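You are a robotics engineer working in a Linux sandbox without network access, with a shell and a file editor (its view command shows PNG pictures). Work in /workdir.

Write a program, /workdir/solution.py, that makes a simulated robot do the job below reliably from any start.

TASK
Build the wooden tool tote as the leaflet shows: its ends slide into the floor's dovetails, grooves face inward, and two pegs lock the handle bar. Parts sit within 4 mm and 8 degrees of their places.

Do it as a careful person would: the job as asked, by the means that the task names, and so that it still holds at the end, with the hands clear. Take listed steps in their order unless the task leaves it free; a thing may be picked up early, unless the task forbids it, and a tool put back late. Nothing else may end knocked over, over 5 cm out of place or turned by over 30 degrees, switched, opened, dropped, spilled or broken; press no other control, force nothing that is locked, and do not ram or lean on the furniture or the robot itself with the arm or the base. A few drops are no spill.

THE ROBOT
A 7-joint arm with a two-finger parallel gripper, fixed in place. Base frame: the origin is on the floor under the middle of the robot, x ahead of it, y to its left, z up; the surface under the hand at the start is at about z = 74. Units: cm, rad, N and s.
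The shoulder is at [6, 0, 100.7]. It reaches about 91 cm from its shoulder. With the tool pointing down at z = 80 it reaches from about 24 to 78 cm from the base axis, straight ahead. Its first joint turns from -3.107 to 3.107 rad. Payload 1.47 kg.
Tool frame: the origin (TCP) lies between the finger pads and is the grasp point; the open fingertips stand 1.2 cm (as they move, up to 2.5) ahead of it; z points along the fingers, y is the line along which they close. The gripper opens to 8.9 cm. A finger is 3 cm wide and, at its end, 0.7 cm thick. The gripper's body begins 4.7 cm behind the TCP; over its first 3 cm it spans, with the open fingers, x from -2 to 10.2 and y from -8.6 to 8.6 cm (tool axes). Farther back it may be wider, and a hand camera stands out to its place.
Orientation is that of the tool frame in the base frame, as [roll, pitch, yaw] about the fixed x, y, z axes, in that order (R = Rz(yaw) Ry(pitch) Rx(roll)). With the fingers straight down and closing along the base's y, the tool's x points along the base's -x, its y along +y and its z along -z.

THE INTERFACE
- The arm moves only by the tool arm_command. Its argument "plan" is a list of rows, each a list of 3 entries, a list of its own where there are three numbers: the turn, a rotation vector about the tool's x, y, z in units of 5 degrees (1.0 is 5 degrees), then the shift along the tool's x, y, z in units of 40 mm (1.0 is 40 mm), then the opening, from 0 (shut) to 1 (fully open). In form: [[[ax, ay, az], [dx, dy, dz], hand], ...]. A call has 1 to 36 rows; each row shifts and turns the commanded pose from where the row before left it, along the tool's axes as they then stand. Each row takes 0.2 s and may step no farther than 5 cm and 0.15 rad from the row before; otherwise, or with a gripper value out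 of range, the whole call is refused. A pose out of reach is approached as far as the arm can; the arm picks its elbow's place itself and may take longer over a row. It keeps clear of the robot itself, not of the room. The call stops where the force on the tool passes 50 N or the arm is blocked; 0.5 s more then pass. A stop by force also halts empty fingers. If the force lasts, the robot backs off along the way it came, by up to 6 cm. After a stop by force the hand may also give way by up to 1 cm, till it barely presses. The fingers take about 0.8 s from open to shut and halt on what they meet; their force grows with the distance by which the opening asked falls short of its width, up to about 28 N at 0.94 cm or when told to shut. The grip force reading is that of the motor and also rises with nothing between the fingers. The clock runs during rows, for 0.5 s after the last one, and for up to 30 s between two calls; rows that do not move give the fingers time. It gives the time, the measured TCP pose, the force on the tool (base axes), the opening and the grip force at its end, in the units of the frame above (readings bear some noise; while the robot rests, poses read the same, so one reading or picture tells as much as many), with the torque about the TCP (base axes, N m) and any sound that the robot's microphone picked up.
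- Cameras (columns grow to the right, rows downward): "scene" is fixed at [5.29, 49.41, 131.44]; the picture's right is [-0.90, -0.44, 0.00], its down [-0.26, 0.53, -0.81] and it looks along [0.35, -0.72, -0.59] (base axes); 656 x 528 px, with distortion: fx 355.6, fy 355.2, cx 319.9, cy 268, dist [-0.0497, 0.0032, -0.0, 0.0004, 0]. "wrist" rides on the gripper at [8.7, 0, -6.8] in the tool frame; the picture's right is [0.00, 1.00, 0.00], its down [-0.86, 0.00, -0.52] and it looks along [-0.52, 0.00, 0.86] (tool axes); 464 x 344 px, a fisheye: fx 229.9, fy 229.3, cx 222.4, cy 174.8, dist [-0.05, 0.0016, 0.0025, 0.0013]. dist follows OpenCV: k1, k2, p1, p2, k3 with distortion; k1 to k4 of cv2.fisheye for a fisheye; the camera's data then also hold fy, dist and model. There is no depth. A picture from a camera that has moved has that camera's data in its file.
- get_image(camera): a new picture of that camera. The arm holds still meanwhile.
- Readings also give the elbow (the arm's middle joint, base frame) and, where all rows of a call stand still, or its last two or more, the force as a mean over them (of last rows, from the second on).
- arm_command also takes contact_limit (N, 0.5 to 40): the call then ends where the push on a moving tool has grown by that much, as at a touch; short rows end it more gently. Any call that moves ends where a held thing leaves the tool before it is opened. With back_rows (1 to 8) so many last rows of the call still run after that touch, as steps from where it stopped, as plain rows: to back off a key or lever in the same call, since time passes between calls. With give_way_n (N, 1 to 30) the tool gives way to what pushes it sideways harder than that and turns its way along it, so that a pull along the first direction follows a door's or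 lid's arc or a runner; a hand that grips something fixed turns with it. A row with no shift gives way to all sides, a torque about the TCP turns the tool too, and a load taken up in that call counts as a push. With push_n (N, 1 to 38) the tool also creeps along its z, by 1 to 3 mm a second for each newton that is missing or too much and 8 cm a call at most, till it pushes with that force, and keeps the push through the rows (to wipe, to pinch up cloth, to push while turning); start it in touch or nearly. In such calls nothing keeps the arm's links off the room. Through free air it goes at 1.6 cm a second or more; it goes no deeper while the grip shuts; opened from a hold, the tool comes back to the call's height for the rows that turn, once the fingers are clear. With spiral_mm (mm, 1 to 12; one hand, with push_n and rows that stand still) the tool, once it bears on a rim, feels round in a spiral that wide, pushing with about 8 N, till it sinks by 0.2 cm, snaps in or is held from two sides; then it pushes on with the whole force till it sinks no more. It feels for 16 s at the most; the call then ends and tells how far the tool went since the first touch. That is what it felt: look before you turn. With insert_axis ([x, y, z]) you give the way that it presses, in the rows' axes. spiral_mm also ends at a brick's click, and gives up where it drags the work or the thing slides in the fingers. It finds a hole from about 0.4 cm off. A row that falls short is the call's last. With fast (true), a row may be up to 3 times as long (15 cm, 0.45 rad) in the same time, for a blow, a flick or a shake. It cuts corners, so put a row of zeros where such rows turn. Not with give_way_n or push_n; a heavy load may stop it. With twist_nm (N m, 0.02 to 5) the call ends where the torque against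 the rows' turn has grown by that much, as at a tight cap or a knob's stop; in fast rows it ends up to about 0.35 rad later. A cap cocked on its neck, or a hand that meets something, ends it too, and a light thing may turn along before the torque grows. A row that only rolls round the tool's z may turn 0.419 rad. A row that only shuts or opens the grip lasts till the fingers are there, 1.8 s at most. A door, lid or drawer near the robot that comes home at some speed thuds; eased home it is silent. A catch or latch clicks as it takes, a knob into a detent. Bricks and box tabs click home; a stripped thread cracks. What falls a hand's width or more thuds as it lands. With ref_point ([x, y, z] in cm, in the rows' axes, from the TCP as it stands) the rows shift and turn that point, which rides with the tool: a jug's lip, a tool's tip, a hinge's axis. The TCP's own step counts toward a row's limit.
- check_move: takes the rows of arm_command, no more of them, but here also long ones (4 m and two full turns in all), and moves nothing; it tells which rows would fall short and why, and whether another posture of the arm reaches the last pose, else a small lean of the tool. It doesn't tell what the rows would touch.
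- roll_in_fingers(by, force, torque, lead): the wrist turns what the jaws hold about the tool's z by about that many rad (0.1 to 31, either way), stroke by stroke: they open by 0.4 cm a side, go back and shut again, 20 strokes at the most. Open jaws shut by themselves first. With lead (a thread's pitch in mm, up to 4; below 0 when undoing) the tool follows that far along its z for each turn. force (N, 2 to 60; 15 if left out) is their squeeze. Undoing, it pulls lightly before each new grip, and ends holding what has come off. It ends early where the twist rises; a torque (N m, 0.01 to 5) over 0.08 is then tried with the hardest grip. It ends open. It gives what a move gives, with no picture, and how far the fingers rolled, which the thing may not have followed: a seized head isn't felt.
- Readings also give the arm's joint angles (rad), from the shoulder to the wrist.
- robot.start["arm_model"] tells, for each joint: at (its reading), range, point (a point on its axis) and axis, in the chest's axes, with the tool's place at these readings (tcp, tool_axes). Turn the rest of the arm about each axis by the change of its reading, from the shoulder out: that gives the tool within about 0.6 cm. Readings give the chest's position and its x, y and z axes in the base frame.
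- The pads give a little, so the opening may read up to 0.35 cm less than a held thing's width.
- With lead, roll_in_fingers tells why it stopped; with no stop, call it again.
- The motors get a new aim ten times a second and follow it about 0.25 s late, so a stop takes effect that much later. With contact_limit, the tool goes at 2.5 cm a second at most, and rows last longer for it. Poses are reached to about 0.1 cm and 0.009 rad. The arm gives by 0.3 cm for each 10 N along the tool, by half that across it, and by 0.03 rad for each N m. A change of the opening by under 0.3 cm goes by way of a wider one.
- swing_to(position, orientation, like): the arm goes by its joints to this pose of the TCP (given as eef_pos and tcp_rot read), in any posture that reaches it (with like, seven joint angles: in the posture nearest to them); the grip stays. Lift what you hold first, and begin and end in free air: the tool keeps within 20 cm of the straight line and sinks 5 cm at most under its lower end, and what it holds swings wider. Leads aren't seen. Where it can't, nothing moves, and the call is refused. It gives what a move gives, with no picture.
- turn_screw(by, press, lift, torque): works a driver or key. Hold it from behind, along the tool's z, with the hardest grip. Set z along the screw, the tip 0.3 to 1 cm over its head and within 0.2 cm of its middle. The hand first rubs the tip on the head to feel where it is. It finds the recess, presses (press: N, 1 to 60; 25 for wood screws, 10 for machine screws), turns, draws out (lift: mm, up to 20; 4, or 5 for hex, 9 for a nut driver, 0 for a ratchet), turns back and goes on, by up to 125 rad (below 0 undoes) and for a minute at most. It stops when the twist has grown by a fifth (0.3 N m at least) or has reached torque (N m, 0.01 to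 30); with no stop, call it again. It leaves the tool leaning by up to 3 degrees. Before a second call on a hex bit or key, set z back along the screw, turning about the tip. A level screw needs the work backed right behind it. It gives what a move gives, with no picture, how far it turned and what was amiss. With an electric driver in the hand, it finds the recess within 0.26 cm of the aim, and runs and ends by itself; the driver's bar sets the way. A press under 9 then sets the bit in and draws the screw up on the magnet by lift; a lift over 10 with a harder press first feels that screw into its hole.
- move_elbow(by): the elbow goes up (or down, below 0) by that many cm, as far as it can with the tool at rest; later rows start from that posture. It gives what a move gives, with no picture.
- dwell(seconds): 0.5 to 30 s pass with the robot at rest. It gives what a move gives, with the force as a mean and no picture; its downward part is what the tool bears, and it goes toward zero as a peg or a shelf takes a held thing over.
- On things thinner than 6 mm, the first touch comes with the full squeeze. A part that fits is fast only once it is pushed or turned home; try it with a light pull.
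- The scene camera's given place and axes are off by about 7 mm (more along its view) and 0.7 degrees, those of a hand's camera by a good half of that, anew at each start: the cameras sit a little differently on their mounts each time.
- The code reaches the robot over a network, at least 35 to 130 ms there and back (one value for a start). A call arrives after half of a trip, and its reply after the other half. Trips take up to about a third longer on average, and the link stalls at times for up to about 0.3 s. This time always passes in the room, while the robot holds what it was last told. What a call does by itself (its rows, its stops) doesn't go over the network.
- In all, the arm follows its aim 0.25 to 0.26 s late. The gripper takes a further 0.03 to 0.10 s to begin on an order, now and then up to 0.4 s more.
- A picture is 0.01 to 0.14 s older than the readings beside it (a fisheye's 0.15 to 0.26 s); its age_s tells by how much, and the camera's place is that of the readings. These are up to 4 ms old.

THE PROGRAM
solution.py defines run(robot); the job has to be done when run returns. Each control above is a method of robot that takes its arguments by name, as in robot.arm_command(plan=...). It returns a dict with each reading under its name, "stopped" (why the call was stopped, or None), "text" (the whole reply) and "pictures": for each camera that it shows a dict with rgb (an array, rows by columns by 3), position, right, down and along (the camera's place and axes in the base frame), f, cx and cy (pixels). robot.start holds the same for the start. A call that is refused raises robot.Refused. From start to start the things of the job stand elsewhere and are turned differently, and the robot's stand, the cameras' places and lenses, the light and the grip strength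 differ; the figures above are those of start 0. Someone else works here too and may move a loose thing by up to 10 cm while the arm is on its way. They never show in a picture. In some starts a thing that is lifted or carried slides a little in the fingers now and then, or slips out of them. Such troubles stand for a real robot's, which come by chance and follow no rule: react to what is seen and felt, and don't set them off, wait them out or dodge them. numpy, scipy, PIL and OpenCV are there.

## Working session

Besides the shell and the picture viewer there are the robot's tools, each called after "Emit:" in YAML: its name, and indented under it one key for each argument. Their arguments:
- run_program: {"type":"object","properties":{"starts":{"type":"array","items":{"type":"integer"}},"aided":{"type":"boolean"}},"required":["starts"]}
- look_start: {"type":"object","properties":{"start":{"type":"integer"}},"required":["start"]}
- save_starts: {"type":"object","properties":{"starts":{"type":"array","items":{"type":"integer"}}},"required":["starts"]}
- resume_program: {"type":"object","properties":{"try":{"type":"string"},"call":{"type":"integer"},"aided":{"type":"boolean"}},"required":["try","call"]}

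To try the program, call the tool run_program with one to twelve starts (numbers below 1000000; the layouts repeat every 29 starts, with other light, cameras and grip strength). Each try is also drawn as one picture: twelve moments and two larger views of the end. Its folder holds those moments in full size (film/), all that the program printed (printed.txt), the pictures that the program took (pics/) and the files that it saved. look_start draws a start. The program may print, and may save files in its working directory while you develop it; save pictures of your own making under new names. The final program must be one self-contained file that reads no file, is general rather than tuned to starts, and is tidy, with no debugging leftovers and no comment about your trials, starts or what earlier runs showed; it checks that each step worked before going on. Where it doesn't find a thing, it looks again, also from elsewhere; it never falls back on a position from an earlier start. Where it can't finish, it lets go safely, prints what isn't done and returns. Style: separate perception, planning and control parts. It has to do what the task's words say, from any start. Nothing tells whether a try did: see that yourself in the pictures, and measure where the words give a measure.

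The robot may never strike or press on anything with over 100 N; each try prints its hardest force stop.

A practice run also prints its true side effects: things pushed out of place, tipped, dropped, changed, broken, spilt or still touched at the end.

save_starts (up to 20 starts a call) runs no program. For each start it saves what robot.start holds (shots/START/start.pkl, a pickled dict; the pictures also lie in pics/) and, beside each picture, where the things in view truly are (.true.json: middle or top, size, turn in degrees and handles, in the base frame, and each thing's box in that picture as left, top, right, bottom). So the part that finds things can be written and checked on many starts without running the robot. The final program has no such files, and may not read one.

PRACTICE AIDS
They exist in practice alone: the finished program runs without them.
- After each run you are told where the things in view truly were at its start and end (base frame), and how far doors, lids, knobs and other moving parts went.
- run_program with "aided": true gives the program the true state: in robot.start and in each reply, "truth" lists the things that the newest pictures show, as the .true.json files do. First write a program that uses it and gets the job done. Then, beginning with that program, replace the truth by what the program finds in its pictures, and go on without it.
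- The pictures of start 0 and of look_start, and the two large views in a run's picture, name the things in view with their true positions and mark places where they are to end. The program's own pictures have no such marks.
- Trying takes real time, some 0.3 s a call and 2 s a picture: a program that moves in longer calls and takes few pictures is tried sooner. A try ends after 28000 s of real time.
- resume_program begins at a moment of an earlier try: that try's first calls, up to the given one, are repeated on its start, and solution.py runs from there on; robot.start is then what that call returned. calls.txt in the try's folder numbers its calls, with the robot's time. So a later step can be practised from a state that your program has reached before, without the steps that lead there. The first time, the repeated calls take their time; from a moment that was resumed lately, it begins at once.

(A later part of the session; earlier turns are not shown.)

```bash
cd /workdir; cat src/5_job.py
```

```text
# ======================================================================================
# The job
# ======================================================================================

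class Lookout:
    """Takes the empty hand about and keeps the world's model true to the pictures."""

    def __init__(self, robot):
        self.arm, self.world = Arm(robot), World()
        self.first_picture = robot.start["pictures"]["scene"]
        self.built = set()
        self.trails = {}

    def on_board(self, T):
        return self.world.kit.T @ T

    def aim(self):
        """The pose that the tool was told to hold, on the board."""
        return inverse(self.world.kit.T) @ self.arm.aim

    def hover(self, goal):
        """Takes the empty hand over everything to a pose given on the board."""
        way = Planner(self.world).overpass(self.aim(), goal, round(self.arm.opening))
        self.arm.move(*[(self.on_board(T), 3.5) for T in way + [goal]])
        self.arm.trim()

    def look(self, *cameras):
        return [self.world.view(self.arm.picture(camera), self.arm.tool, self.arm.opening) for camera in cameras]

    def look_from(self, spots):
        """Wrist pictures from those of the tool poses that the arm reaches."""
        views = []
        for spot in spots:
            way = Planner(self.world).overpass(self.aim(), spot, round(self.arm.opening))
            if self.arm.reaches([self.on_board(T) for T in way + [spot]]):
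                self.hover(spot)
                views += self.look("wrist")
        return views

    def match(self, views, free, reaches=(8, 4, 2, 2)):
        """Matches the board, the tote and the given frames with new pictures."""
        world = self.world
        loose = {world.kit: NUDGED, world.floor: IN_STOPS, **{part: IN_PLAY for part in self.built}, **free}
        if not all(view.fisheye for view in views):
            loose[world.scene_camera] = STEADY
        support = world.fit(views, loose, reaches=reaches, expected={world.floor: pose()})
        world.tool.T = self.arm.tool
        return support

    def inspect(self, part, uncertainty, *cameras):
        """Sees exactly where a part is, from where the hand is."""
        views, expected = self.look("wrist", *cameras), part.T
        share = self.match(views, {part: uncertainty})[part].share
        if max(share, self.world.refit(views, part, part, uncertainty, [expected] + lengthwise(part)).share) < 0.55:
            self.lose(part)
            raise Trouble("it is not where it should be")

    def lose(self, part, trail=None):
        self.trails[part] = trail or [self.world.place_of(part)]
        self.world.missing.add(part)

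    def find_board(self):
        """Places the board roughly; where the pictures do not show it, looks from elsewhere."""
        world, arm = self.world, self.arm
        views = [world.view(self.first_picture, arm.tool, arm.opening)]
        arm.move((at_height(arm.aim, max(arm.aim[2, 3], lookout(0)[2, 3] - 5)), 3))
        for azimuth in (20, -30, 70, None):
            score, world.kit.T = world.guess_kit(views)
            if score > 0.3:
                world.fit(views, {world.kit: (2, 2, 1, 0.001, 0.001, 0.04)}, reaches=(10, 6, 3))
                first = at_height(self.on_board(SURVEY_POSES[0]), arm.aim[2, 3])
                arm.swing(first, ready_joints(first))
                if self.survey():
                    return
            if azimuth is not None:
                arm.swing(lookout(azimuth), ready_joints(lookout(azimuth)))
                views = self.look("wrist", "scene")
        raise Trouble("the board is not to be seen")

    def survey(self):
        """Goes over the board to place it exactly and learn how the cameras sit; tells whether it is there."""
        world, arm = self.world, self.arm
        free = {world.kit: (2, 2, 1, 0.002, 0.002, 0.04), world.wrist_camera: (0.5, 0.5, 0.5, 0.01, 0.01, 0.01)}
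        expected = {world.kit: shift(*world.kit.T[:3, 3]) @ turn("z", heading(world.kit.T)),
                    world.wrist_camera: CAMERA_MOUNT, world.floor: pose()}
        views = []
        for spot in SURVEY_POSES:
            arm.move(*[(self.on_board(spot), 3.5)] * 3)
            views += self.look("wrist")
            support = world.fit(views, free, reaches=(14, 8, 4) if len(views) == 1 else (8, 4), expected=expected)
            if support[world.floor].share < 0.4:
                return False
            arm.prepare_opening(3)
        free.update({part: resting(part.T) for part in world.parts.values()})
        free[world.floor] = IN_STOPS
        for _ in range(2):
            support = world.fit(views, free, reaches=(3, 2), expected=expected)
            world.learn_spread(views)
        scene = self.look("scene")
        for reaches in ((10, 6, 3, 2), (2,)):
            world.fit(scene, {world.scene_camera: (1, 1, 1, 0.015, 0.015, 0.015)}, reaches=reaches)
            world.learn_spread(scene)
        self.account_for_parts(views, support)
        return True

    def account_for_parts(self, views, support):
        """Searches the views for the parts that are missing or that they deny."""
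        world = self.world
        for part in world.parts.values():
            if part not in self.built and support[part].share < 0.6 and support[part].balance < -10:
                self.lose(part)
        for part in world.parts.values():
            if part in world.missing:
                racks = [joint.goal for joint in rack_joints(part.shape, world.room(part))]
                Search(world, part, views, self.trails[part]).run([self.trails[part][-1], seat_of(part, world)] + racks)

    def take_stock(self, wanted):
        """Looks over the board, from ever more places, till the wanted part is accounted for."""
        world, views = self.world, []
        near = self.trails[wanted][-1] if wanted in world.missing else world.place_of(wanted)
        for spots in search_poses(apply(near, wanted.shape.middle)):
            views += self.look_from(spots)
            if not views:
                continue
            loose = {part: resting(world.place_of(part)) for part in world.parts.values()
                     if part not in self.built and part not in world.missing}
            support = self.match(views, loose)
            if support[world.fittings].share < 0.4:
                world.kit.T = world.guess_kit(views)[1]
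                support = self.match(views, {world.kit: (2, 2, 0.1, 0.002, 0.002, 0.04), **loose}, (14, 8, 4, 2))
            self.account_for_parts(views, support)
            if wanted not in world.missing:
                return
        raise Trouble("it is not to be found")


class Builder(Lookout):
    """Moves the parts into their joints, checks each and tries again where a step fails."""
    ROUNDS = 10

    def __init__(self, robot):
        super().__init__(robot)
        self.held = None

    # ---- holding

    def grip(self):
        """The tool's pose in the held part's frame."""
        return inverse(self.world.grip.T @ self.held.T)

    def held_pose(self):
        return inverse(self.world.kit.T) @ self.arm.tool @ inverse(self.grip())

    def tool_for(self, T):
        """The tool's pose that puts the held part at a pose given on the board."""
        return self.on_board(T) @ self.grip()

    def feel_to(self, T, step, force):
        return self.arm.attempt((self.tool_for(T), step), contact_limit=force)

    def ease_home(self, T, way):
        """Takes the held part the last bit to a pose, and makes up for what the arm lags along a direction."""
        self.feel_to(T, 0.05, 8)
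        for _ in range(3):
            short = (T[:3, 3] - self.held_pose()[:3, 3]) @ way
            if 0.04 < abs(short) < 0.4:
                self.arm.attempt((self.on_board(shift(*(short * way)) @ self.aim()), 0.05), contact_limit=6)

    def check_hold(self, suspicious=False):
        """Sees how the tote stands and whether the held part has slid in the fingers; returns the views."""
        world, views = self.world, self.look("wrist", "scene")
        self.match(views, {world.grip: HELD_FAST}, (4, 3, 2))
        world.follow_slide(views, self.held, 0.03 if suspicious else 0.1)
        self.arm.trim()
        return views

    def approach(self, part, move, opening):
        """Takes the hand to the start of a move and sees that the part is still there."""
        part.T = part.T @ move.naming
        planned = self.world.place_of(part)
        self.arm.prepare_opening(opening)
        self.hover(shift(*move.run_up) @ planned @ move.grip)
        self.inspect(part, resting(planned))
        if gap(planned, self.world.place_of(part)) > 1.5:
            raise Trouble("it has been moved")

    def push(self, part, move):
        """Sets the shut fingertips behind a part, pushes it along and sees where it has got to."""
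        world, arm = self.world, self.arm
        self.approach(part, move, 0)
        arm.attempt((self.on_board(world.place_of(part) @ move.grip), 0.3), contact_limit=3)
        arm.attempt((at_height(self.on_board(move.joint.goal @ move.grip), arm.aim[2, 3]), 0.3), contact_limit=6)
        arm.back_off()
        arm.move(*[(shift(z=3) @ arm.aim, 0.6)] * 2)
        self.lose(part, [world.place_of(part), move.joint.goal])
        self.take_stock(part)

    def pick(self, part, move):
        world, arm = self.world, self.arm
        self.approach(part, move, move.width + FINGER_PLAY)
        outside, near, goal = (self.on_board(shift(*back) @ world.place_of(part) @ move.grip)
                               for back in (move.run_up, 0.4 * unit(move.run_up), (0, 0, 0)))
        arm.attempt((outside, 1), (near, 0.5), (goal, 0.1), contact_limit=5)
        if gap(arm.tool, goal) > 0.5 or not arm.grip(move.width):
            arm.set_opening(move.width + FINGER_PLAY)
            arm.move((outside, 0.8))
            raise Trouble("the fingers did not get hold of it")
        off = to_vector(inverse(arm.tool) @ goal) * (1, 0, 1, 0, 1, 0)
        world.grip.T, part.T, part.parent = from_vector(off), inverse(move.grip), world.grip
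        world.tool.T, self.held = arm.tool, part

    def carry(self, planner, joint):
        """Lifts the held part clear and takes it to the start of a joint. After a touch it looks and goes higher."""
        arm = self.arm
        for sag in SAG + np.arange(3):
            load = planner.load(self.grip(), round(arm.opening, 1), sag)
            top = planner.clear_above(self.aim(), load)
            way = [self.on_board(T) for T in [top] + planner.route(top, joint.start @ self.grip(), load)]
            if (arm.attempt((shift(z=0.4) @ arm.aim, 0.2), (way[0], 0.5), contact_limit=8)
                    and arm.attempt(*[(T, 1) for T in way], contact_limit=4)):
                arm.attempt(*arm.easing(self.tool_for(joint.start), step=0.4), contact_limit=4)
                return
            arm.back_off()
            self.check_hold(suspicious=True)
        raise Trouble("it catches on something")

    def let_go(self):
        """Opens the fingers a little and takes them off the part."""
        world, arm, part = self.world, self.arm, self.held
        grip, width = self.grip(), round(arm.opening, 1)
        part.T, part.parent, self.held = self.held_pose(), world.kit, None
        run_up = Planner(world, part).run_up(part.T, grip, width)
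        away = self.on_board(shift(*(-5 * DOWN if run_up is None else run_up)) @ self.aim())
        arm.prepare_opening(width + FINGER_PLAY)
        arm.move((arm.aim, 1), *[(away, 1.2)] * 3)
        arm.trim()

    def put_away(self):
        """Frees the hand after a step has failed."""
        world, arm, part = self.world, self.arm, self.held
        if arm.opening < 0.3:
            self.lose(part, [inverse(world.kit.T) @ T @ inverse(self.grip()) for T in arm.trail])
            part.T, part.parent, self.held = self.trails[part][-1], world.kit, None
            return
        planner = Planner(world, part)
        joints = [joint for joint in rack_joints(part.shape, planner.room)
                  if planner.hand_fits(joint.poses_from(joint.depth) @ self.grip(), round(arm.opening, 1)).all()]
        try:
            if not joints:
                raise Trouble("no rack can take it")
            joint = min(joints, key=lambda joint: gap(self.tool_for(joint.goal), arm.aim))
            self.carry(planner, joint)
            self.slide(joint)
        except Trouble:
            if arm.opening < 0.3:
                raise
            height = apply(self.held_pose(), part.shape.corners)[:, 2].min()
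            arm.attempt((shift(z=-height) @ arm.aim, 0.4), contact_limit=3)
        self.let_go()
        self.lose(part)

    # ---- joining

    def slide(self, joint, short=0.0, force=4.0):
        """Slides the held part along a joint till it is so far short of the goal, feeling round where it catches."""
        arm, least_left, stalls = self.arm, np.inf, 0
        marks = [mark for rim in joint.rims for mark in ((rim + 0.3, 0.4), (rim - 0.5, 0.07))] + [(short + 0.3, 0.3)]
        while stalls < 3:
            left = joint.left(self.held_pose())
            legs = [(self.tool_for(joint.short_by(mark)), step) for mark, step in marks if short < mark < left]
            if arm.attempt(*legs, (self.tool_for(joint.short_by(short)), 0.08), contact_limit=force):
                return
            left = joint.left(self.held_pose())
            if abs(left - short) < 0.25:
                return
            stalls, least_left = (0 if left < least_left - 0.5 else stalls + 1), min(left, least_left)
            if any(abs(left - rim) < 0.7 for rim in joint.rims):
                arm.feel_round(self.world.kit.T[:3, :3] @ joint.way, 3, 0.3)
            else:
                back = joint.short_by(left + 0.3 * np.sign(left - short))
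                self.feel_to(shift(z=0.05 * (-1) ** stalls) @ back, 0.1, 10)
                force += 2
        raise Trouble("it does not go in")

    def fit_end(self, part):
        self.check_hold()
        joint = joint_of(part, self.world)
        left = joint.left(self.held_pose())
        self.arm.attempt(*self.arm.easing(self.tool_for(joint.short_by(left)), step=0.5), contact_limit=4)
        if left > 1:
            self.slide(joint, 0.4, 5)
            self.match(self.look("wrist"), {self.world.grip: (0.1, 0.03, 0.05, 0.002, 0.005, 0.002)})
            self.arm.trim()
        self.ease_home(joint_of(part, self.world).goal, joint.way)

    def fit_from_above(self, part):
        joint = joint_of(part, self.world)
        for rim, short in zip(joint.rims, [rim + 0.8 for rim in joint.rims[1:]] + [0]):
            if joint.left(self.held_pose()) > rim:
                self.check_hold()
                joint = joint_of(part, self.world)
                self.arm.attempt(*self.arm.easing(self.tool_for(joint.short_by(rim + 0.7)), step=0.4), contact_limit=4)
            if joint.left(self.held_pose()) > short:
                self.slide(joint, short)

    def wiggle(self, joint, start, end, rows, sway, heave):
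        """Moves the bar along and sways it, so that an end that it has tilted can fall back upright."""
        k = np.arange(1, rows + 1)
        fade = np.minimum((rows - k) / 8, 1)
        path = np.c_[np.interp(k, (0, rows - 8), (start, end)), sway * fade * np.sin(k * np.pi / 4),
                     heave * fade * np.sin(k * np.pi / 14)]
        legs = [(self.tool_for(joint.goal @ shift(*p)), 1) for p in path]
        return self.arm.attempt(*legs, contact_limit=7) or self.feel_to(joint.short_by(end), 0.1, 6)

    def ends_upright(self, suspicious=False):
        """Whether both ends' windows stand over their slots."""
        views = self.check_hold(suspicious)
        return all(self.world.lean_of(self.world.parts[name], views) < 0.35 for name in ENDS)

    def enter_window(self, part, halfway):
        """Works the bar's tip into the next window. A miss hardly pushes back, but it tilts the ends."""
        for misses, sway in enumerate((0.25, 0.35, 0.45)):
            joint = joint_of(part, self.world, halfway)
            rim = joint.rims[-1]
            self.arm.move(*self.arm.easing(self.tool_for(joint.short_by(rim + 0.8)), step=0.5), contact_limit=6)
            self.ends_upright(suspicious=misses > 0)
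            joint = joint_of(part, self.world, halfway)
            self.feel_to(joint.short_by(rim - 0.1), 0.1, 4)
            if self.wiggle(joint, rim - 0.1, rim - 1.0, 36, sway, sway / 2) and self.ends_upright():
                return
        raise Trouble("it does not go into the window")

    def fit_bar(self, part, halfway):
        joint = joint_of(part, self.world, halfway)
        if joint.left(self.held_pose()) > joint.rims[-1] - 0.5:
            self.enter_window(part, halfway)
            joint = joint_of(part, self.world, halfway)
        left = joint.left(self.held_pose())
        if left > 4:
            self.arm.move((self.tool_for(joint.short_by(1)), 0.5), contact_limit=6)
            left = 1
        if not (self.wiggle(joint, left, 0, 72 if left > 1.5 else 24, 0.15, 0.05) and self.ends_upright()):
            raise Trouble("it drags the ends along")
        self.ease_home(shift(z=-0.08) @ joint_of(part, self.world, halfway).goal, joint.way)

    def press_peg(self, part):
        """Presses a peg down with the fingertips, which also tells whether it is home."""
        arm, home = self.arm, self.on_board(press_pose(seat_of(part, self.world)))
        above = shift(z=3) @ home
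        arm.prepare_opening(0)
        arm.move(*[(above, 1)] * 4)
        for force in (8, 18):
            arm.attempt((shift(z=-0.7) @ home, 0.15), contact_limit=force)
            proud = arm.tool[2, 3] - home[2, 3]
            if proud < 0.35:
                break
        arm.prepare_opening(3)
        arm.move(*[(above, 1)] * 3)
        if proud < -0.45:
            self.lose(part)
            raise Trouble("it is not in its hole")
        return proud if proud > 0.35 else 0.0

    # ---- deciding

    def first_in_reach(self, planner, moves, straight):
        for move in itertools.islice(moves, 25):
            way = planner.outline(move, self.aim(), straight)
            if way and self.arm.reaches([self.on_board(T) for T in way]):
                return move
        return None

    def choose(self, planner, joints, exact_only, entered=False):
        """The easiest move into one of the joints that the arm reaches, or None."""
        return self.first_in_reach(planner, planner.moves(joints, exact_only, entered), entered)

    def choose_rack(self, planner):
        """The easiest move into another rack, if need be with the part on end; or None."""
        shape = planner.part.shape
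        for on_end in (False, True):
            racks = [rack for rack in rack_joints(shape, planner.room, on_end)
                     if rack.left_for(shape, planner.place) is None]
            move = self.choose(planner, racks, False)
            if move:
                return move
        return None

    def choose_detour(self, planner):
        """A move that lays the part down where it can be gripped for a rack; or None."""
        for joint in lying_joints(planner.part.shape, planner.room):
            move = self.choose(planner, [joint], False)
            if move and self.choose_rack(planner.supposing(joint.goal)):
                return move
        return None

    def plan(self, part, joint=None, entered=False):
        """A planner and its move: into the joint if a grip allows it, or else to a place for a better grip.

        Where the hand has no room, the leaflet is taken to stand a little farther back.
        """
        for leeway in (0, 1, 2, 3):
            planner = Planner(self.world, part, leeway)
            move = joint and self.choose(planner, [joint], True, entered)
            if not move and not entered:
                move = self.choose_rack(planner) or self.choose_detour(planner)
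            if move:
                return planner, move
        move = self.first_in_reach(planner, planner.pushes(), True)
        if not move:
            raise Trouble(f"there is no way to grip the {part.name}")
        return planner, move

    def stow(self, part, planner, move):
        """Brings a part to a place out of the way, where it can be gripped better."""
        if not move.width:
            return self.push(part, move)
        self.pick(part, move)
        self.carry(planner, move.joint)
        self.check_hold()
        if move.joint.rims:
            self.slide(move.joint)
        else:
            self.feel_to(move.joint.goal, 0.15, 3)
        self.let_go()
        part.T = settled(at_height(part.T, move.joint.goal[2, 3]), part.shape)
        self.inspect(part, resting(part.T))

    def join(self, part, halfway, retreat, entered):
        """Fits the held part and lets it go. If that fails, draws it back."""
        try:
            if part.shape is BAR:
                self.fit_bar(part, halfway)
            elif part.shape is END:
                self.fit_end(part)
            else:
                self.fit_from_above(part)
        except Slipped:
            raise
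        except Trouble:
            if not self.arm.attempt(*[(self.tool_for(T), 0.3) for T in retreat], contact_limit=12) or entered:
                self.let_go()
            raise
        self.let_go()
        proud = self.press_peg(part) if part.shape is PEG else 0.0
        seat = shift(z=proud) @ seat_of(part, self.world)
        part.T = at_height(part.T, seat[2, 3]) if part.shape in (END, BAR) else seat
        self.inspect(part, SEATED, "scene")

    def advance(self, part):
        """Makes the next move that brings a part nearer to its seat."""
        world = self.world
        left = joint_of(part, world).left_for(part.shape, world.place_of(part))
        entered = left is not None
        halfway = part.shape is BAR and not (entered and left < SLOT_X + 1.5)
        joint = joint_of(part, world, halfway)
        for other in world.parts.values():
            if other not in (part, *self.built, *world.missing) and not entered and blocks(other, part, joint, world):
                return self.stow(other, *self.plan(other))
        planner, move = self.plan(part, joint, entered)
        if move.joint is not joint:
            return self.stow(part, planner, move)
        self.pick(part, move)
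        if not entered:
            self.carry(planner, joint)
        self.join(part, halfway, [self.held_pose()] if entered else [joint.mouth, joint.start], entered)

    def is_home(self, part, slack):
        """Whether a part sits in its seat; one that slides in sideways may be so far short of it or beyond."""
        off, angle = misfit(part, seat_of(part, self.world), self.world)
        way = joint_of(part, self.world).way
        along = abs(off @ way) < slack if part.shape in (END, BAR) else off[2] < 0.25
        return part not in self.world.missing and along and np.linalg.norm(np.cross(off, way)) < 0.45 and angle < 4

    def install(self, part):
        unsure = part in self.world.missing
        self.built.discard(part)
        for attempt in range(self.ROUNDS):
            try:
                if self.held:
                    self.put_away()
                if unsure:
                    self.take_stock(part)
                    unsure = False
                if not self.is_home(part, 0.15 + 0.03 * attempt):
                    self.advance(part)
                if self.is_home(part, 0.15 + 0.03 * attempt):
                    part.attach(self.world.floor)
                    self.built.add(part)
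                    return
            except Trouble as trouble:
                print(f"Trouble with the {part.name}: {trouble}.")
                unsure = True
        raise Trouble(f"the {part.name} is not in its place")

    def review(self):
        """Looks the tote over and returns the parts that are not in their places."""
        world = self.world
        views = self.look_from(REVIEW_POSES)
        support = self.match(views, {part: SEATED for part in self.built})
        faults = []
        for name, part in world.parts.items():
            off, angle = misfit(part, world.floor.T @ SEATS[name], world)
            if part not in self.built or support[part].share < 0.4 or np.linalg.norm(off) > 0.4 or angle > 8:
                faults.append(name)
        return faults

    def free_hand(self):
        """Lets go safely of whatever is held, and rises."""
        for _ in range(2):
            if self.held:
                with contextlib.suppress(Trouble):
                    self.put_away()
        self.arm.attempt((at_height(self.arm.aim, max(self.arm.aim[2, 3], TABLE_Z + 26)), 2))

    def build(self):
        """Returns the names of the parts that are not in their places at the end."""
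        try:
            self.find_board()
            for name in STEPS:
                self.install(self.world.parts[name])
            return self.review()
        except Trouble as trouble:
            print(f"Giving up: {trouble}.")
            self.free_hand()
            return [name for name, part in self.world.parts.items() if part not in self.built]


def run(robot):
    faults = Builder(robot).build()
    print(f"Not done: {', '.join(faults)}." if faults else "The tote is built.")
```

```bash
cd /workdir; cat src/2_perception.py
```

```text
# ======================================================================================
# Perception
# ======================================================================================

# How far a frame may be off, as three shifts and three turns in its own axes.
ANYHOW = (0.7, 0.7, 0.7, 0.1, 0.1, 0.1)
NUDGED = (0.3, 0.3, 0.03, 0.0005, 0.0005, 0.006)
SEATED = (0.15, 0.15, 0.02, 0.005, 0.01, 0.01)
TILTED = (0.1, 0.08, 0.02, 0.003, 0.05, 0.003)
IN_STOPS = (0.04, 0.04, 0.004, 0.0005, 0.0005, 0.002)
IN_PLAY = (0.06, 0.06, 0.02, 0.003, 0.003, 0.002)
HELD_FAST = (0.03, 0.03, 0.02, 0.002, 0.002, 0.002)
STEADY = (0.05, 0.05, 0.05, 0.001, 0.001, 0.001)
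SLID = (0.2, 0.03, 0.6, 0.002, 0.06, 0.002)

MODEL_ERROR = 0.09     # an edge that is seen within this distance, or within a pixel, counts as confirmed
LEAST_SLIDE = 0.3      # a smaller slide in the fingers cannot be told from the parts' rounded corners
LINE_WORTH = 3.0       # the points along one straight edge err together, so they count as this many at most


# The share of a body's edges that pictures confirm, and the amount confirmed less twice the amount denied.
Support = collections.namedtuple("Support", "share balance")

# A pose at which a part may lie, its support, and whether it would rest on something there.
Finding = collections.namedtuple("Finding", "rests balance share T")


def vertical_axes(T):
    return np.abs(T[2, :3]) > 0.9999


def resting(T):
    """How far a loose part at this pose on the board may be off. One that lies level only shifts and swivels."""
    upright = vertical_axes(T)
    if not upright.any():
        return 0.3, 0.3, 0.3, 0.02, 0.02, 0.02
    return (*np.where(upright, 0.004, 0.3), *np.where(upright, 0.02, 0.001))


def lengthwise(part):
    """Poses along a long part, most of whose edges match wherever it is taken to be along them."""
    return [part.T @ shift(x) for x in np.linspace(-10.5, 10.5, 31) if part.shape.size[0] > 20]


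def slid(grip, tool):
    """Poses of the grip frame in which the held part has sunk and swivelled between the pads."""
    down = unit(-tool[2, :3] * (1, 0, 1))
    return [shift(*(far * down)) @ grip.T @ turn("y", angle)
            for far, angle in itertools.product((0, 0.3, 0.6, 1, 1.5, 2.2, 3), range(-12, 13, 4))]


def levelled(T, shape, axis):
    """The pose turned about the shape's middle till one of its axes is vertical."""
    up, middle = np.copysign(1, T[2, axis]) * T[:3, axis], shift(*apply(T, shape.middle))
    tilt = unit(np.cross(up, (0, 0, 1))) * np.arccos(min(up[2], 1))
    return middle @ from_vector(np.r_[0, 0, 0, tilt]) @ inverse(middle) @ T


def settled(T, shape, degrees=10):
    """The pose made level and set on the nearest level surface, if it is so within the angle."""
    if np.abs(T[2, :3]).max() < np.cos(np.radians(degrees)):
        return T
    T = levelled(T, shape, np.argmax(np.abs(T[2, :3])))
    rise = min(np.array(LEVELS) - apply(T, shape.corners)[:, 2].min(), key=abs)
    return shift(z=rise) @ T if abs(rise) < 0.3 else T


class Frame:
    """A pose given in a parent frame, and the shape that stands there, if any."""

    def __init__(self, T, parent=None, shape=None, name=""):
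        self.T, self.parent, self.shape, self.name = T, parent, shape, name

    def chain(self):
        return (self.parent.chain() if self.parent else []) + [self]

    def world(self):
        return self.parent.world() @ self.T if self.parent else self.T

    def attach(self, parent):
        self.T, self.parent = inverse(parent.world()) @ self.world(), parent


class Camera(Frame):
    """A camera's frame, and by how many pixels its bright patches spread into dark ones."""
    spread = 0.0


def camera_pose(picture):
    U, _, V = np.linalg.svd(np.array([picture["right"], picture["down"], picture["along"]]).T)
    return pose(picture["position"], U @ V)


class View:
    """One picture, with the frame of its camera and the hand as it then stood."""

    def __init__(self, picture, camera, tool, opening):
        self.camera, self.tool = camera, tool
        self.focal = np.array([picture["f"], picture["fy"]])
        self.centre = np.array([picture["cx"], picture["cy"]])
        self.dist = np.array(picture["dist"], float)
        self.fisheye = picture["model"] == "fisheye"
        self.hand = hand_shape(round(opening, 1), with_camera=not self.fisheye)
        self.rgb = picture["rgb"].astype(np.float32)
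        self.tone = 16 * np.sqrt(self.rgb + 4)
        self.size = np.array(self.rgb.shape[1::-1])
        self.woodness = self._woodness()

    def _woodness(self):
        """From 0 for grey, blue or green to 1 for the colours of wood."""
        red, green, blue = cv2.split(np.log(cv2.GaussianBlur(self.rgb, (0, 0), 0.8) + 6))
        warm, rosy = red - blue, red - green
        grey = (np.abs(warm) < 0.3) & (green > 3.6) & (green < 5.4)
        warm, rosy = warm - np.median(warm[grey]), rosy - np.median(rosy[grey])
        return np.clip((warm - 0.12) / 0.15, 0, 1) * np.clip(rosy / 0.06, 0, 1)

    def pixels(self, q):
        """Projects points given in the camera's frame."""
        k, r = self.dist, np.hypot(q[..., 0], q[..., 1]) + 1e-9
        if self.fisheye:
            t = np.minimum(np.arctan2(r, q[..., 2]), 1.5)
            bent = t * np.polyval([k[3], k[2], k[1], k[0], 1], t * t)
            return q[..., :2] * (bent / r)[..., None] * self.focal + self.centre
        z = np.maximum(q[..., 2], 0.5 * r)
        x, y = q[..., 0] / z, q[..., 1] / z
        r2 = x * x + y * y
        gain = np.polyval([k[4], k[1], k[0], 1], r2)
        return np.stack([x * gain + 2 * k[2] * x * y + k[3] * (r2 + 2 * x * x),
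                         y * gain + 2 * k[3] * x * y + k[2] * (r2 + 2 * y * y)], -1) * self.focal + self.centre

    def project(self, points):
        return self.pixels(apply(inverse(self.camera.world()), points))

    def covers(self, uv):
        inside = np.all((uv > 4) & (uv < self.size - 5), axis=-1)
        return inside & (np.linalg.norm(uv - self.centre, axis=-1) < 0.95 * self.focal[0]) if self.fisheye else inside

    def sample(self, image, uv):
        """The image at pixel positions, given as an array of rows, columns and 2."""
        return cv2.remap(image, uv.astype(np.float32), None, cv2.INTER_CUBIC, borderMode=cv2.BORDER_REPLICATE)

    def nearest(self, image, uv):
        at = np.clip(np.rint(uv).astype(int), 0, self.size - 1)
        return image[at[..., 1], at[..., 0]]


class Edges:
    """The edge points of one body that a view should show, and where it does show them."""

    def __init__(self, view, body, index):
        self.view, self.body = view, body
        self.points, self.lines = body.shape.points[index], body.shape.lines[index]
        T = body.world()
        self.uv = view.project(apply(T, self.points))
        step = view.project(apply(T, self.points + body.shape.steps[index])) - self.uv
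        self.along = unit(step)
        self.normal = self.along[:, ::-1] * (1, -1)
        self.weight = np.minimum(np.linalg.norm(step, axis=1) / 5, 1)
        distance = np.linalg.norm(apply(T, self.points) - view.camera.world()[:3, 3], axis=1)
        self.slack = np.maximum(MODEL_ERROR * view.focal[0] / distance, 1)
        self.seen = self.uv
        self.found = np.zeros(len(index), bool)

    def search(self, reach):
        """Finds the strongest step in colour across each edge, within so many pixels."""
        s = np.arange(-reach - 1, reach + 1.01, 0.5)
        line = self.uv[:, None] + s[:, None] * self.normal[:, None]
        profile = sum(self.view.sample(self.view.tone, line + o * self.along[:, None]) for o in (-1.3, 0, 1.3)) / 3
        change = profile[:, 2:] - profile[:, :-2]
        grey = change.mean(2, keepdims=True)
        g = np.linalg.norm(grey + 2 * (change - grey), axis=2)
        peaks = g[:, 1:-1] * (g[:, 1:-1] >= np.maximum(g[:, 2:], g[:, :-2]))
        i = (np.sqrt(peaks) * np.exp(-0.5 * (s[2:-2] / reach) ** 2)).argmax(1)
        rows = np.arange(len(g))
        a, b, c = g[rows, i], g[rows, i + 1], g[rows, i + 2]
        offset = s[i + 2] + np.clip(0.25 * (a - c) / np.minimum(a - 2 * b + c, -1e-6), -0.5, 0.5)
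        light = (profile ** 2).mean(2)
        after, before = light[rows, np.minimum(i + 6, len(s) - 1)], light[rows, np.maximum(i - 2, 0)]
        self.contrast = (after - before) / (after + before)
        self.seen = self.uv + (offset + self.view.camera.spread * self.contrast)[:, None] * self.normal
        self.found = peaks[rows, i] > 5
        self.strength = np.minimum(peaks[rows, i] / 15, 1)

    def misses(self):
        return ((self.view.project(apply(self.body.world(), self.points)) - self.seen) * self.normal).sum(1)

    def slopes(self, frame):
        """How the misses change with a small motion of the frame, in its own axes."""
        sign = (frame in self.body.chain()) - (frame in self.view.camera.chain())
        if not sign:
            return None
        F = frame.world()
        p = apply(self.body.world(), self.points)
        ahead = self.view.project(p[None] + 1e-3 * F[:3, :3].T[:, None]) - self.view.project(p)
        g = 1e3 * (ahead * self.normal).sum(2).T
        return sign * np.c_[g, np.cross(apply(inverse(F), p), g)]


class World:
    """What is known of the board, the parts and the cameras, and the means to match it with pictures."""

    def __init__(self):
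        self.kit = Frame(shift(z=TABLE_Z + BOARD_THICKNESS))
        self.tool = Frame(pose())
        self.grip = Frame(pose(), self.tool, name="grip")
        self.wrist_camera = Camera(CAMERA_MOUNT, self.tool)
        self.scene_camera = None
        self.board = Frame(pose(), self.kit, BOARD, "board")
        self.fittings = Frame(pose(), self.kit, FITTINGS, "fittings")
        self.floor = Frame(pose(), self.kit, FLOOR, "floor")
        self.parts = {name: Frame(T, self.kit, shape, name) for name, (shape, T) in RACKS.items()}
        self.missing = set()

    def bodies(self):
        return [b for b in (self.board, self.fittings, self.floor, *self.parts.values()) if b not in self.missing]

    def place_of(self, frame):
        """A frame's pose on the board."""
        return inverse(self.kit.T) @ frame.world()

    def room(self, without, leeway=0.0):
        """The free space that is left by all known bodies but one and by the leaflet, set back by the leeway."""
        solids = [(body.shape, self.place_of(body)) for body in self.bodies() if body is not without]
        return Room(-BOARD_THICKNESS, solids + [(LEAFLET_SPACE, shift(y=leeway))])

    def view(self, picture, tool, opening):
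        if picture["model"] != "fisheye":
            self.scene_camera = self.scene_camera or Camera(camera_pose(picture))
            return View(picture, self.scene_camera, tool, opening)
        finer_axes = camera_pose(picture)[:3, :3] @ CAMERA_MOUNT[:3, :3].T
        return View(picture, self.wrist_camera, pose(tool[:3, 3], finer_axes), opening)

    def in_sight(self, view, points, blockers):
        """Which points, given in the base frame, the view shows."""
        self.tool.T = view.tool
        eye = view.camera.world()[:3, 3]
        index = np.flatnonzero(view.covers(view.project(points)))
        for solid, T, grow in [(view.hand, view.tool, 0.12)] + [(b.shape, b.world(), -0.015) for b in blockers]:
            back = inverse(T)
            index = index[~solid.hides(apply(back, points[index]), apply(back, eye), grow)]
        return index

    def edges(self, view, bodies, reach):
        """Looks for the bodies' edges near where they should be."""
        self.tool.T = view.tool
        result = []
        for body in bodies:
            index = self.in_sight(view, apply(body.world(), body.shape.points), self.bodies())
            if len(index):
                result.append(Edges(view, body, index))
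                result[-1].search(reach)
        if result and reach <= 3:
            self._mute_crowded(result)
        return result

    @staticmethod
    def _mute_crowded(edges):
        """Edges that run side by side within a few pixels blur into one."""
        uv, normal = np.vstack([e.uv for e in edges]), np.vstack([e.normal for e in edges])
        i, j = cKDTree(uv).query_pairs(4.0, output_type="ndarray").T
        apart = np.abs(((uv[i] - uv[j]) * normal[i]).sum(1))
        close = (apart > 0.4) & (apart < 2.5) & (np.abs((normal[i] * normal[j]).sum(1)) > 0.9)
        scale = np.ones(len(uv))
        scale[np.r_[i[close], j[close]]] = 0.1
        for e, part in zip(edges, np.split(scale, np.cumsum([len(e.uv) for e in edges])[:-1])):
            e.weight = e.weight * part

    def fit(self, views, free, bodies=None, reaches=(6, 3, 2), expected=None):
        """Moves the free frames till the bodies' edges lie on those in the views.

        free gives each frame's uncertainty about its expected pose: three shifts and three turns in
        its own axes. Returns the support that the views give to each body.
        """
        frames = list(free)
        prior = [(expected or {}).get(f, f.T) for f in frames]
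        stiffness = 1 / np.concatenate([free[f] for f in frames]) ** 2
        for reach in reaches:
            matches = [e for view in views for e in self.edges(view, bodies or self.bodies(), reach)]
            rows = [self._equations(e, frames) for e in matches]
            if not rows:
                break
            J, miss, weight = (np.concatenate(column) for column in zip(*rows))
            away = np.concatenate([to_vector(inverse(T) @ f.T) for T, f in zip(prior, frames)])
            step = np.zeros(len(away))
            for softness in np.geomspace(reach / 2, reach / 5, 8):
                w = weight / (1 + ((miss + J @ step) / softness) ** 2) / 0.6 ** 2
                step = -np.linalg.solve((J.T * w) @ J + np.diag(stiffness), (J.T * w) @ miss + stiffness * away)
            for f, change in zip(frames, step.reshape(-1, 6)):
                f.T = f.T @ from_vector(change)
        return self._support(matches)

    def refit(self, views, frame, part, uncertainty, starts, gain=0.0):
        """Matches a part's edges anew from several poses of a frame, in case they have caught on the wrong ones.

        The best match is kept if it raises the share of confirmed edges by the gain. Returns the part's support.
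        """
        start = frame.T
        old = self._support([e for view in views for e in self.edges(view, [part], 2)])[part]
        matches = []
        for T, reaches in itertools.product(starts, ((8, 4, 2, 2), (3, 2))):
            frame.T = T
            matches.append((self.fit(views, {frame: uncertainty}, [part], reaches)[part], frame.T))
        new, T = max(matches, key=lambda match: match[0].balance - 3 * gap(start, match[1]), default=(old, start))
        support, frame.T = (new, T) if new.balance > old.balance + 6 and new.share > old.share + gain else (old, start)
        return support

    def follow_slide(self, views, part, gain):
        """Moves the grip frame after a held part that has slid, if the edges that a slide displaces bear that out."""
        def confirmed():
            matches = []
            for e in (e for view in views for e in self.edges(view, [part], 2)):
                e.weight = e.weight * np.minimum(((e.slopes(self.grip) * SLID) ** 2).sum(1) / (2 * e.slack) ** 2, 1)
                matches.append(e)
            return self._support(matches)[part].share

        start, needed = self.grip.T, confirmed() + gain
        if needed < 1:
            self.refit(views, self.grip, part, SLID, slid(self.grip, views[0].tool))
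            if confirmed() < needed or gap(start, self.grip.T) < LEAST_SLIDE:
                self.grip.T = start

    def lean_of(self, end, views):
        """How far the window of a seated end is off its slot; 0 where the views show too little of it."""
        seated = end.T
        tilted = [seated @ turn("y", angle) for angle in np.linspace(-9, 9, 13)]
        support = self.refit(views, end, end, TILTED, tilted, gain=0.1)
        window, end.T = apply(end.T, (0, 0, WINDOW_Z[1])), seated
        return abs(abs(window[0]) - SLOT_X) if support.balance > 15 else 0.0

    def _equations(self, edges, frames):
        self.tool.T = edges.view.tool
        slopes = [edges.slopes(f) for f in frames]
        J = np.hstack([np.zeros((len(edges.uv), 6)) if s is None else s for s in slopes])
        weight = edges.weight * edges.found * edges.strength
        shared_error = np.bincount(edges.lines, weight)[edges.lines] / LINE_WORTH
        return J, edges.misses(), weight / (1 + shared_error)

    def _support(self, matches):
        totals = {}
        for e in matches:
            self.tool.T = e.view.tool
            good = e.found & (np.abs(e.misses()) < e.slack)
            totals[e.body] = totals.get(e.body, 0) + np.array([e.weight @ good, e.weight.sum()])
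        support = collections.defaultdict(lambda: Support(0.0, 0.0))
        for body, (good, total) in totals.items():
            support[body] = Support(good / (total + 2), good - 2 * (total - good))
        return support

    def learn_spread(self, views):
        """Measures how far the camera of these views puts edges to their dark side."""
        matches = [e for view in views for e in self.edges(view, self.bodies(), 2)]
        shifted = total = 0.0
        for e in matches:
            self.tool.T = e.view.tool
            miss = e.misses()
            weight = e.weight * e.found * (np.abs(miss) < 1.2) * e.contrast
            shifted, total = shifted + weight @ miss, total + weight @ e.contrast
        views[0].camera.spread += shifted / (total + 5)

    def guess_kit(self, views):
        """The board's pose that best explains where the views show wood, and how well it does."""
        heights, z = np.arange(0.6, 14, 1.8), self.kit.T[2, 3]

        def lattice(reach):
            axis = np.arange(-reach, reach + 1.0)
            return np.stack(np.meshgrid(heights, axis, axis, indexing="ij")[::-1], -1)

        cells = lattice(42)
        wooden = [b for b in self.bodies() if b is not self.board and b.shape is not BAR]
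        distance = np.min([b.shape.distance(apply(inverse(b.T), cells)) for b in wooden], axis=0)
        wood = distance < 0.3
        bare = (distance > 1.5) & (BOARD.distance(cells) < 1)
        pattern = (wood / wood.sum() - bare / bare.sum()).astype(np.float32)

        room, evidence = lattice(120) + (0, 0, z), 0
        for view in views:
            self.tool.T = view.tool
            uv = view.project(room)
            evidence = evidence + (view.nearest(view.woodness, uv) - 0.3) * view.covers(uv) / len(views)
        evidence = evidence.astype(np.float32)

        def best_at(angle):
            M = cv2.getRotationMatrix2D((42, 42), -float(angle), 1)
            score = sum(cv2.matchTemplate(e, cv2.warpAffine(p, M, p.shape), cv2.TM_CCORR)
                        for e, p in zip(evidence, pattern))
            y, x = np.unravel_index(score.argmax(), score.shape)
            return score[y, x], x - 78.0, y - 78.0, angle

        rough = max(best_at(angle) for angle in range(0, 360, 5))[3]
        score, x, y, angle = max(best_at(angle) for angle in rough + np.arange(-4, 4.1, 0.5))
        return score, shift(x, y, z) @ turn("z", angle)


class Clues:
    """What a view shows that no known body explains, mapped onto the board's plane as seen from the camera."""
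    CORNER, PIXEL, SIZE, BINS = np.array([-56.0, -34.0]), 0.2, np.array([560, 340]), 8

    def __init__(self, world, view):
        plane = np.moveaxis(np.indices(self.SIZE), 0, -1) * self.PIXEL + self.CORNER
        plane = np.dstack([plane, np.zeros(self.SIZE)])
        rays = apply(world.kit.T, plane.reshape(-1, 3))

        def mask(index):
            return ndimage.binary_erosion(np.isin(np.arange(len(rays)), index).reshape(self.SIZE))

        in_view = mask(world.in_sight(view, rays, []))
        bare = mask(world.in_sight(view, rays, [body for body in world.bodies() if body is not world.board]))
        self.eye = world.place_of(view.camera)[:3, 3]
        uv = view.project(rays).reshape(*self.SIZE, 2)
        wood = 2 * view.nearest(view.woodness, uv) - 1
        self.wood = bare * np.where(BOARD.distance(plane) < 2, wood, np.minimum(wood, 0))

        tone = view.sample(view.tone, uv)
        du, dv = (cv2.Sobel(tone, cv2.CV_32F, *order) / 4 for order in ((0, 1), (1, 0)))
        strength = np.minimum(np.sqrt((du ** 2 + dv ** 2).sum(2)) / 40, 1)
        direction = np.arctan2(2 * (du * dv).sum(2), (du ** 2 - dv ** 2).sum(2)) / 2 + np.pi / 2
        known = np.zeros((self.BINS, *self.SIZE), bool)
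        for body in world.bodies():
            index = world.in_sight(view, apply(body.world(), body.shape.points), world.bodies())
            T, points, steps = world.place_of(body), body.shape.points[index], body.shape.steps[index]
            known[self._edge_cells(apply(T, points), apply(T, points + steps))] = True
        known = ndimage.maximum_filter(known, (3, 4, 4), mode="wrap")
        self.edges = np.array([strength * np.maximum(np.cos(2 * (direction - k * np.pi / self.BINS)), 0) ** 3
                               for k in range(self.BINS)]) * ~known
        self.edges = (ndimage.gaussian_filter(self.edges, (0, 0.8, 0.8)) - 0.15) * in_view * ~known

    def _spots(self, points):
        rays = points - self.eye
        return (self.eye[:2] + rays[..., :2] * self.eye[2] / np.maximum(-rays[..., 2:], 1) - self.CORNER) / self.PIXEL

    def _cells(self, spots):
        return tuple(np.moveaxis(np.clip((spots + 0.5).astype(int), 0, self.SIZE - 1), -1, 0))

    def _edge_cells(self, points, next_points):
        spots = self._spots(points)
        step = self._spots(next_points) - spots
        bins = np.rint(np.arctan2(step[..., 1], step[..., 0]) * self.BINS / np.pi).astype(int) % self.BINS
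        return (bins, *self._cells(spots))

    def wood_at(self, points):
        """1 where the view shows new wood, -1 where it shows none, 0 where it cannot tell."""
        return self.wood[self._cells(self._spots(points))]

    def scores(self, T, shape, surface):
        """How much of the new wood and the new edges a shape would account for at each of the poses."""
        eye = np.einsum("nji,nj->ni", T[:, :3, :3], self.eye - T[:, :3, 3])
        points, normals = surface
        area = np.maximum((unit(eye[:, None] - points) * normals).sum(-1), 0) / np.linalg.norm(normals, axis=1).sum()
        some = slice(None, None, max(1, len(shape.points) // 90))
        ends = shape.points[some], shape.points[some] + shape.steps[some]
        facing = np.einsum("npd,pfd->npf", eye[:, None] - ends[0], shape.faces[some]).max(-1) > 0
        edges = self.edges[self._edge_cells(apply(T, ends[0]), apply(T, ends[1]))]
        return (self.wood_at(apply(T, points)) * area).sum(1) + (edges * facing).mean(1)


class Search:
    """Finds a missing part however it lies, given views and some poses that it had lately."""

    def __init__(self, world, part, views, trail):
        self.world, self.part, self.views, self.trail = world, part, views, np.array(trail)
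        self.room = world.room(part)
        self.random = np.random.default_rng(len(views))
        self.surface = part.shape.surface(100)
        self.hull = np.vstack([self.surface[0], part.shape.corners[::3]])
        self.clues = [Clues(world, view) for view in views if view.fisheye]

    def _scores(self, T):
        afloat_or_sunk = np.maximum(np.abs(self.room.clearance(T, self.hull, order=0)) - 0.3, 0)
        return np.mean([c.scores(T, self.part.shape, self.surface) for c in self.clues], axis=0) - 0.04 * afloat_or_sunk

    def _guesses(self, count):
        """Resting poses at new wood or near the trail, turned as on the trail or with some face about level."""
        random, shape = self.random, self.part.shape

        def scatter(*sizes):
            return random.normal(size=(count, 3)) * random.choice(sizes, (count, 1))

        cells = np.mgrid[-40:40:0.7, -19:17:0.7, 0.3:12:0.7].reshape(3, -1).T
        odds = np.maximum(sum(c.wood_at(cells) for c in self.clues) - 1, 1e-6) ** 2
        at_wood = cells[random.choice(len(cells), count, p=odds / odds.sum())]
        trail = self.trail[random.integers(len(self.trail), size=count)]
        near_trail = apply(trail, [shape.middle])[:, 0] + scatter(1, 4)
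        level = (Rotation.from_rotvec(np.outer(random.uniform(0, 2 * np.pi, count), (0, 0, 1)))
                 * Rotation.create_group("O")[random.integers(24, size=count)])
        kept, from_wood = random.random((2, count, 1)) < np.array([0.3, 0.5])[:, None, None]
        rotations = Rotation.from_matrix(np.where(kept[..., None], trail[:, :3, :3], level.as_matrix()))
        rotations = Rotation.from_rotvec(scatter(0.01, 0.1, 0.5)) * rotations
        anchors = np.where(from_wood, self.hull[random.integers(len(self.hull), size=count)], shape.middle)
        positions = np.where(from_wood, at_wood, near_trail) - rotations.apply(anchors)
        return self.room.lowered(poses(positions, rotations), self.hull)

    def _climb(self, T, tries=30):
        """Improves each pose by ever smaller random steps; returns them with the best first."""
        shape, count = self.part.shape, len(T) * tries
        for size in np.geomspace(1, 0.06, 22):
            steps = self.random.normal(size=(count, 6)) * size * (self.random.random((count, 6)) < 0.5)
            steps[::tries] = 0
            moves = poses(steps[:, :3], Rotation.from_rotvec(steps[:, 3:] * 2.5 / shape.size.max()))
            trials = np.repeat(T, tries, axis=0) @ shift(*shape.middle) @ moves @ shift(*-shape.middle)
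            scores = self._scores(trials).reshape(len(T), tries)
            T = trials[np.arange(len(T)) * tries + scores.argmax(1)]
        return T[np.argsort(-scores.max(1))]

    def _candidates(self):
        shape, guesses = self.part.shape, self._guesses(40000)
        scores = np.concatenate([self._scores(batch) for batch in np.split(guesses, 40)])
        flips = [pose()] + [shape.turned(axis, 180) for axis in "xyz"]
        found = []
        for T in self._climb(guesses[np.argsort(-scores)[:60]]):
            if len(found) < 20 and all(gap(T, other) > 1.5 for other in found):
                found += [T @ flip for flip in flips]
        return found + [T @ shape.turned("x", 90) for T in found[::4] if shape is BAR]

    def _tried(self, T, uncertainty, reaches=(7, 4, 3, 2)):
        """Matches the part's edges from a pose."""
        part = self.part
        part.T = T
        support = self.world.fit(self.views, {part: uncertainty}, [part], reaches)[part]
        return Finding(abs(self.room.clearance(part.T, part.shape.skin)) < 0.35, support.balance, support.share, part.T)

    def run(self, likely):
        """Tries the best candidates and the likely poses; keeps the best and tells whether it convinces.

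        A level pose is preferred to a tilted one that the pictures do not support clearly better.
        """
        world, part, merit = self.world, self.part, operator.attrgetter("rests", "balance")
        part.parent = world.kit
        world.missing.discard(part)
        findings = sorted((self._tried(T, ANYHOW) for T in self._candidates() + likely), key=merit)
        part.T = findings[-1].T
        world.refit(self.views, part, part, ANYHOW, lengthwise(part))
        best = self._tried(part.T, ANYHOW)
        starts = [settled(T, part.shape, 20) for T in [finding.T for finding in (best, *findings[-8:])] + likely]
        level = [self._tried(T, resting(T), reaches) for T in starts if vertical_axes(T).any()
                 for reaches in ((7, 4, 3, 2), (3, 2))]
        rivals = [finding for finding in level if finding.rests and finding.balance > 0.55 * best.balance
                  and (finding.share > best.share - 0.04 or finding.balance > best.balance - 4)]
        best = max(rivals, key=merit, default=best)
        part.T = best.T
        if not (best.rests and best.share > 0.7 and best.balance > 8):
            world.missing.add(part)
        return part not in world.missing
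```

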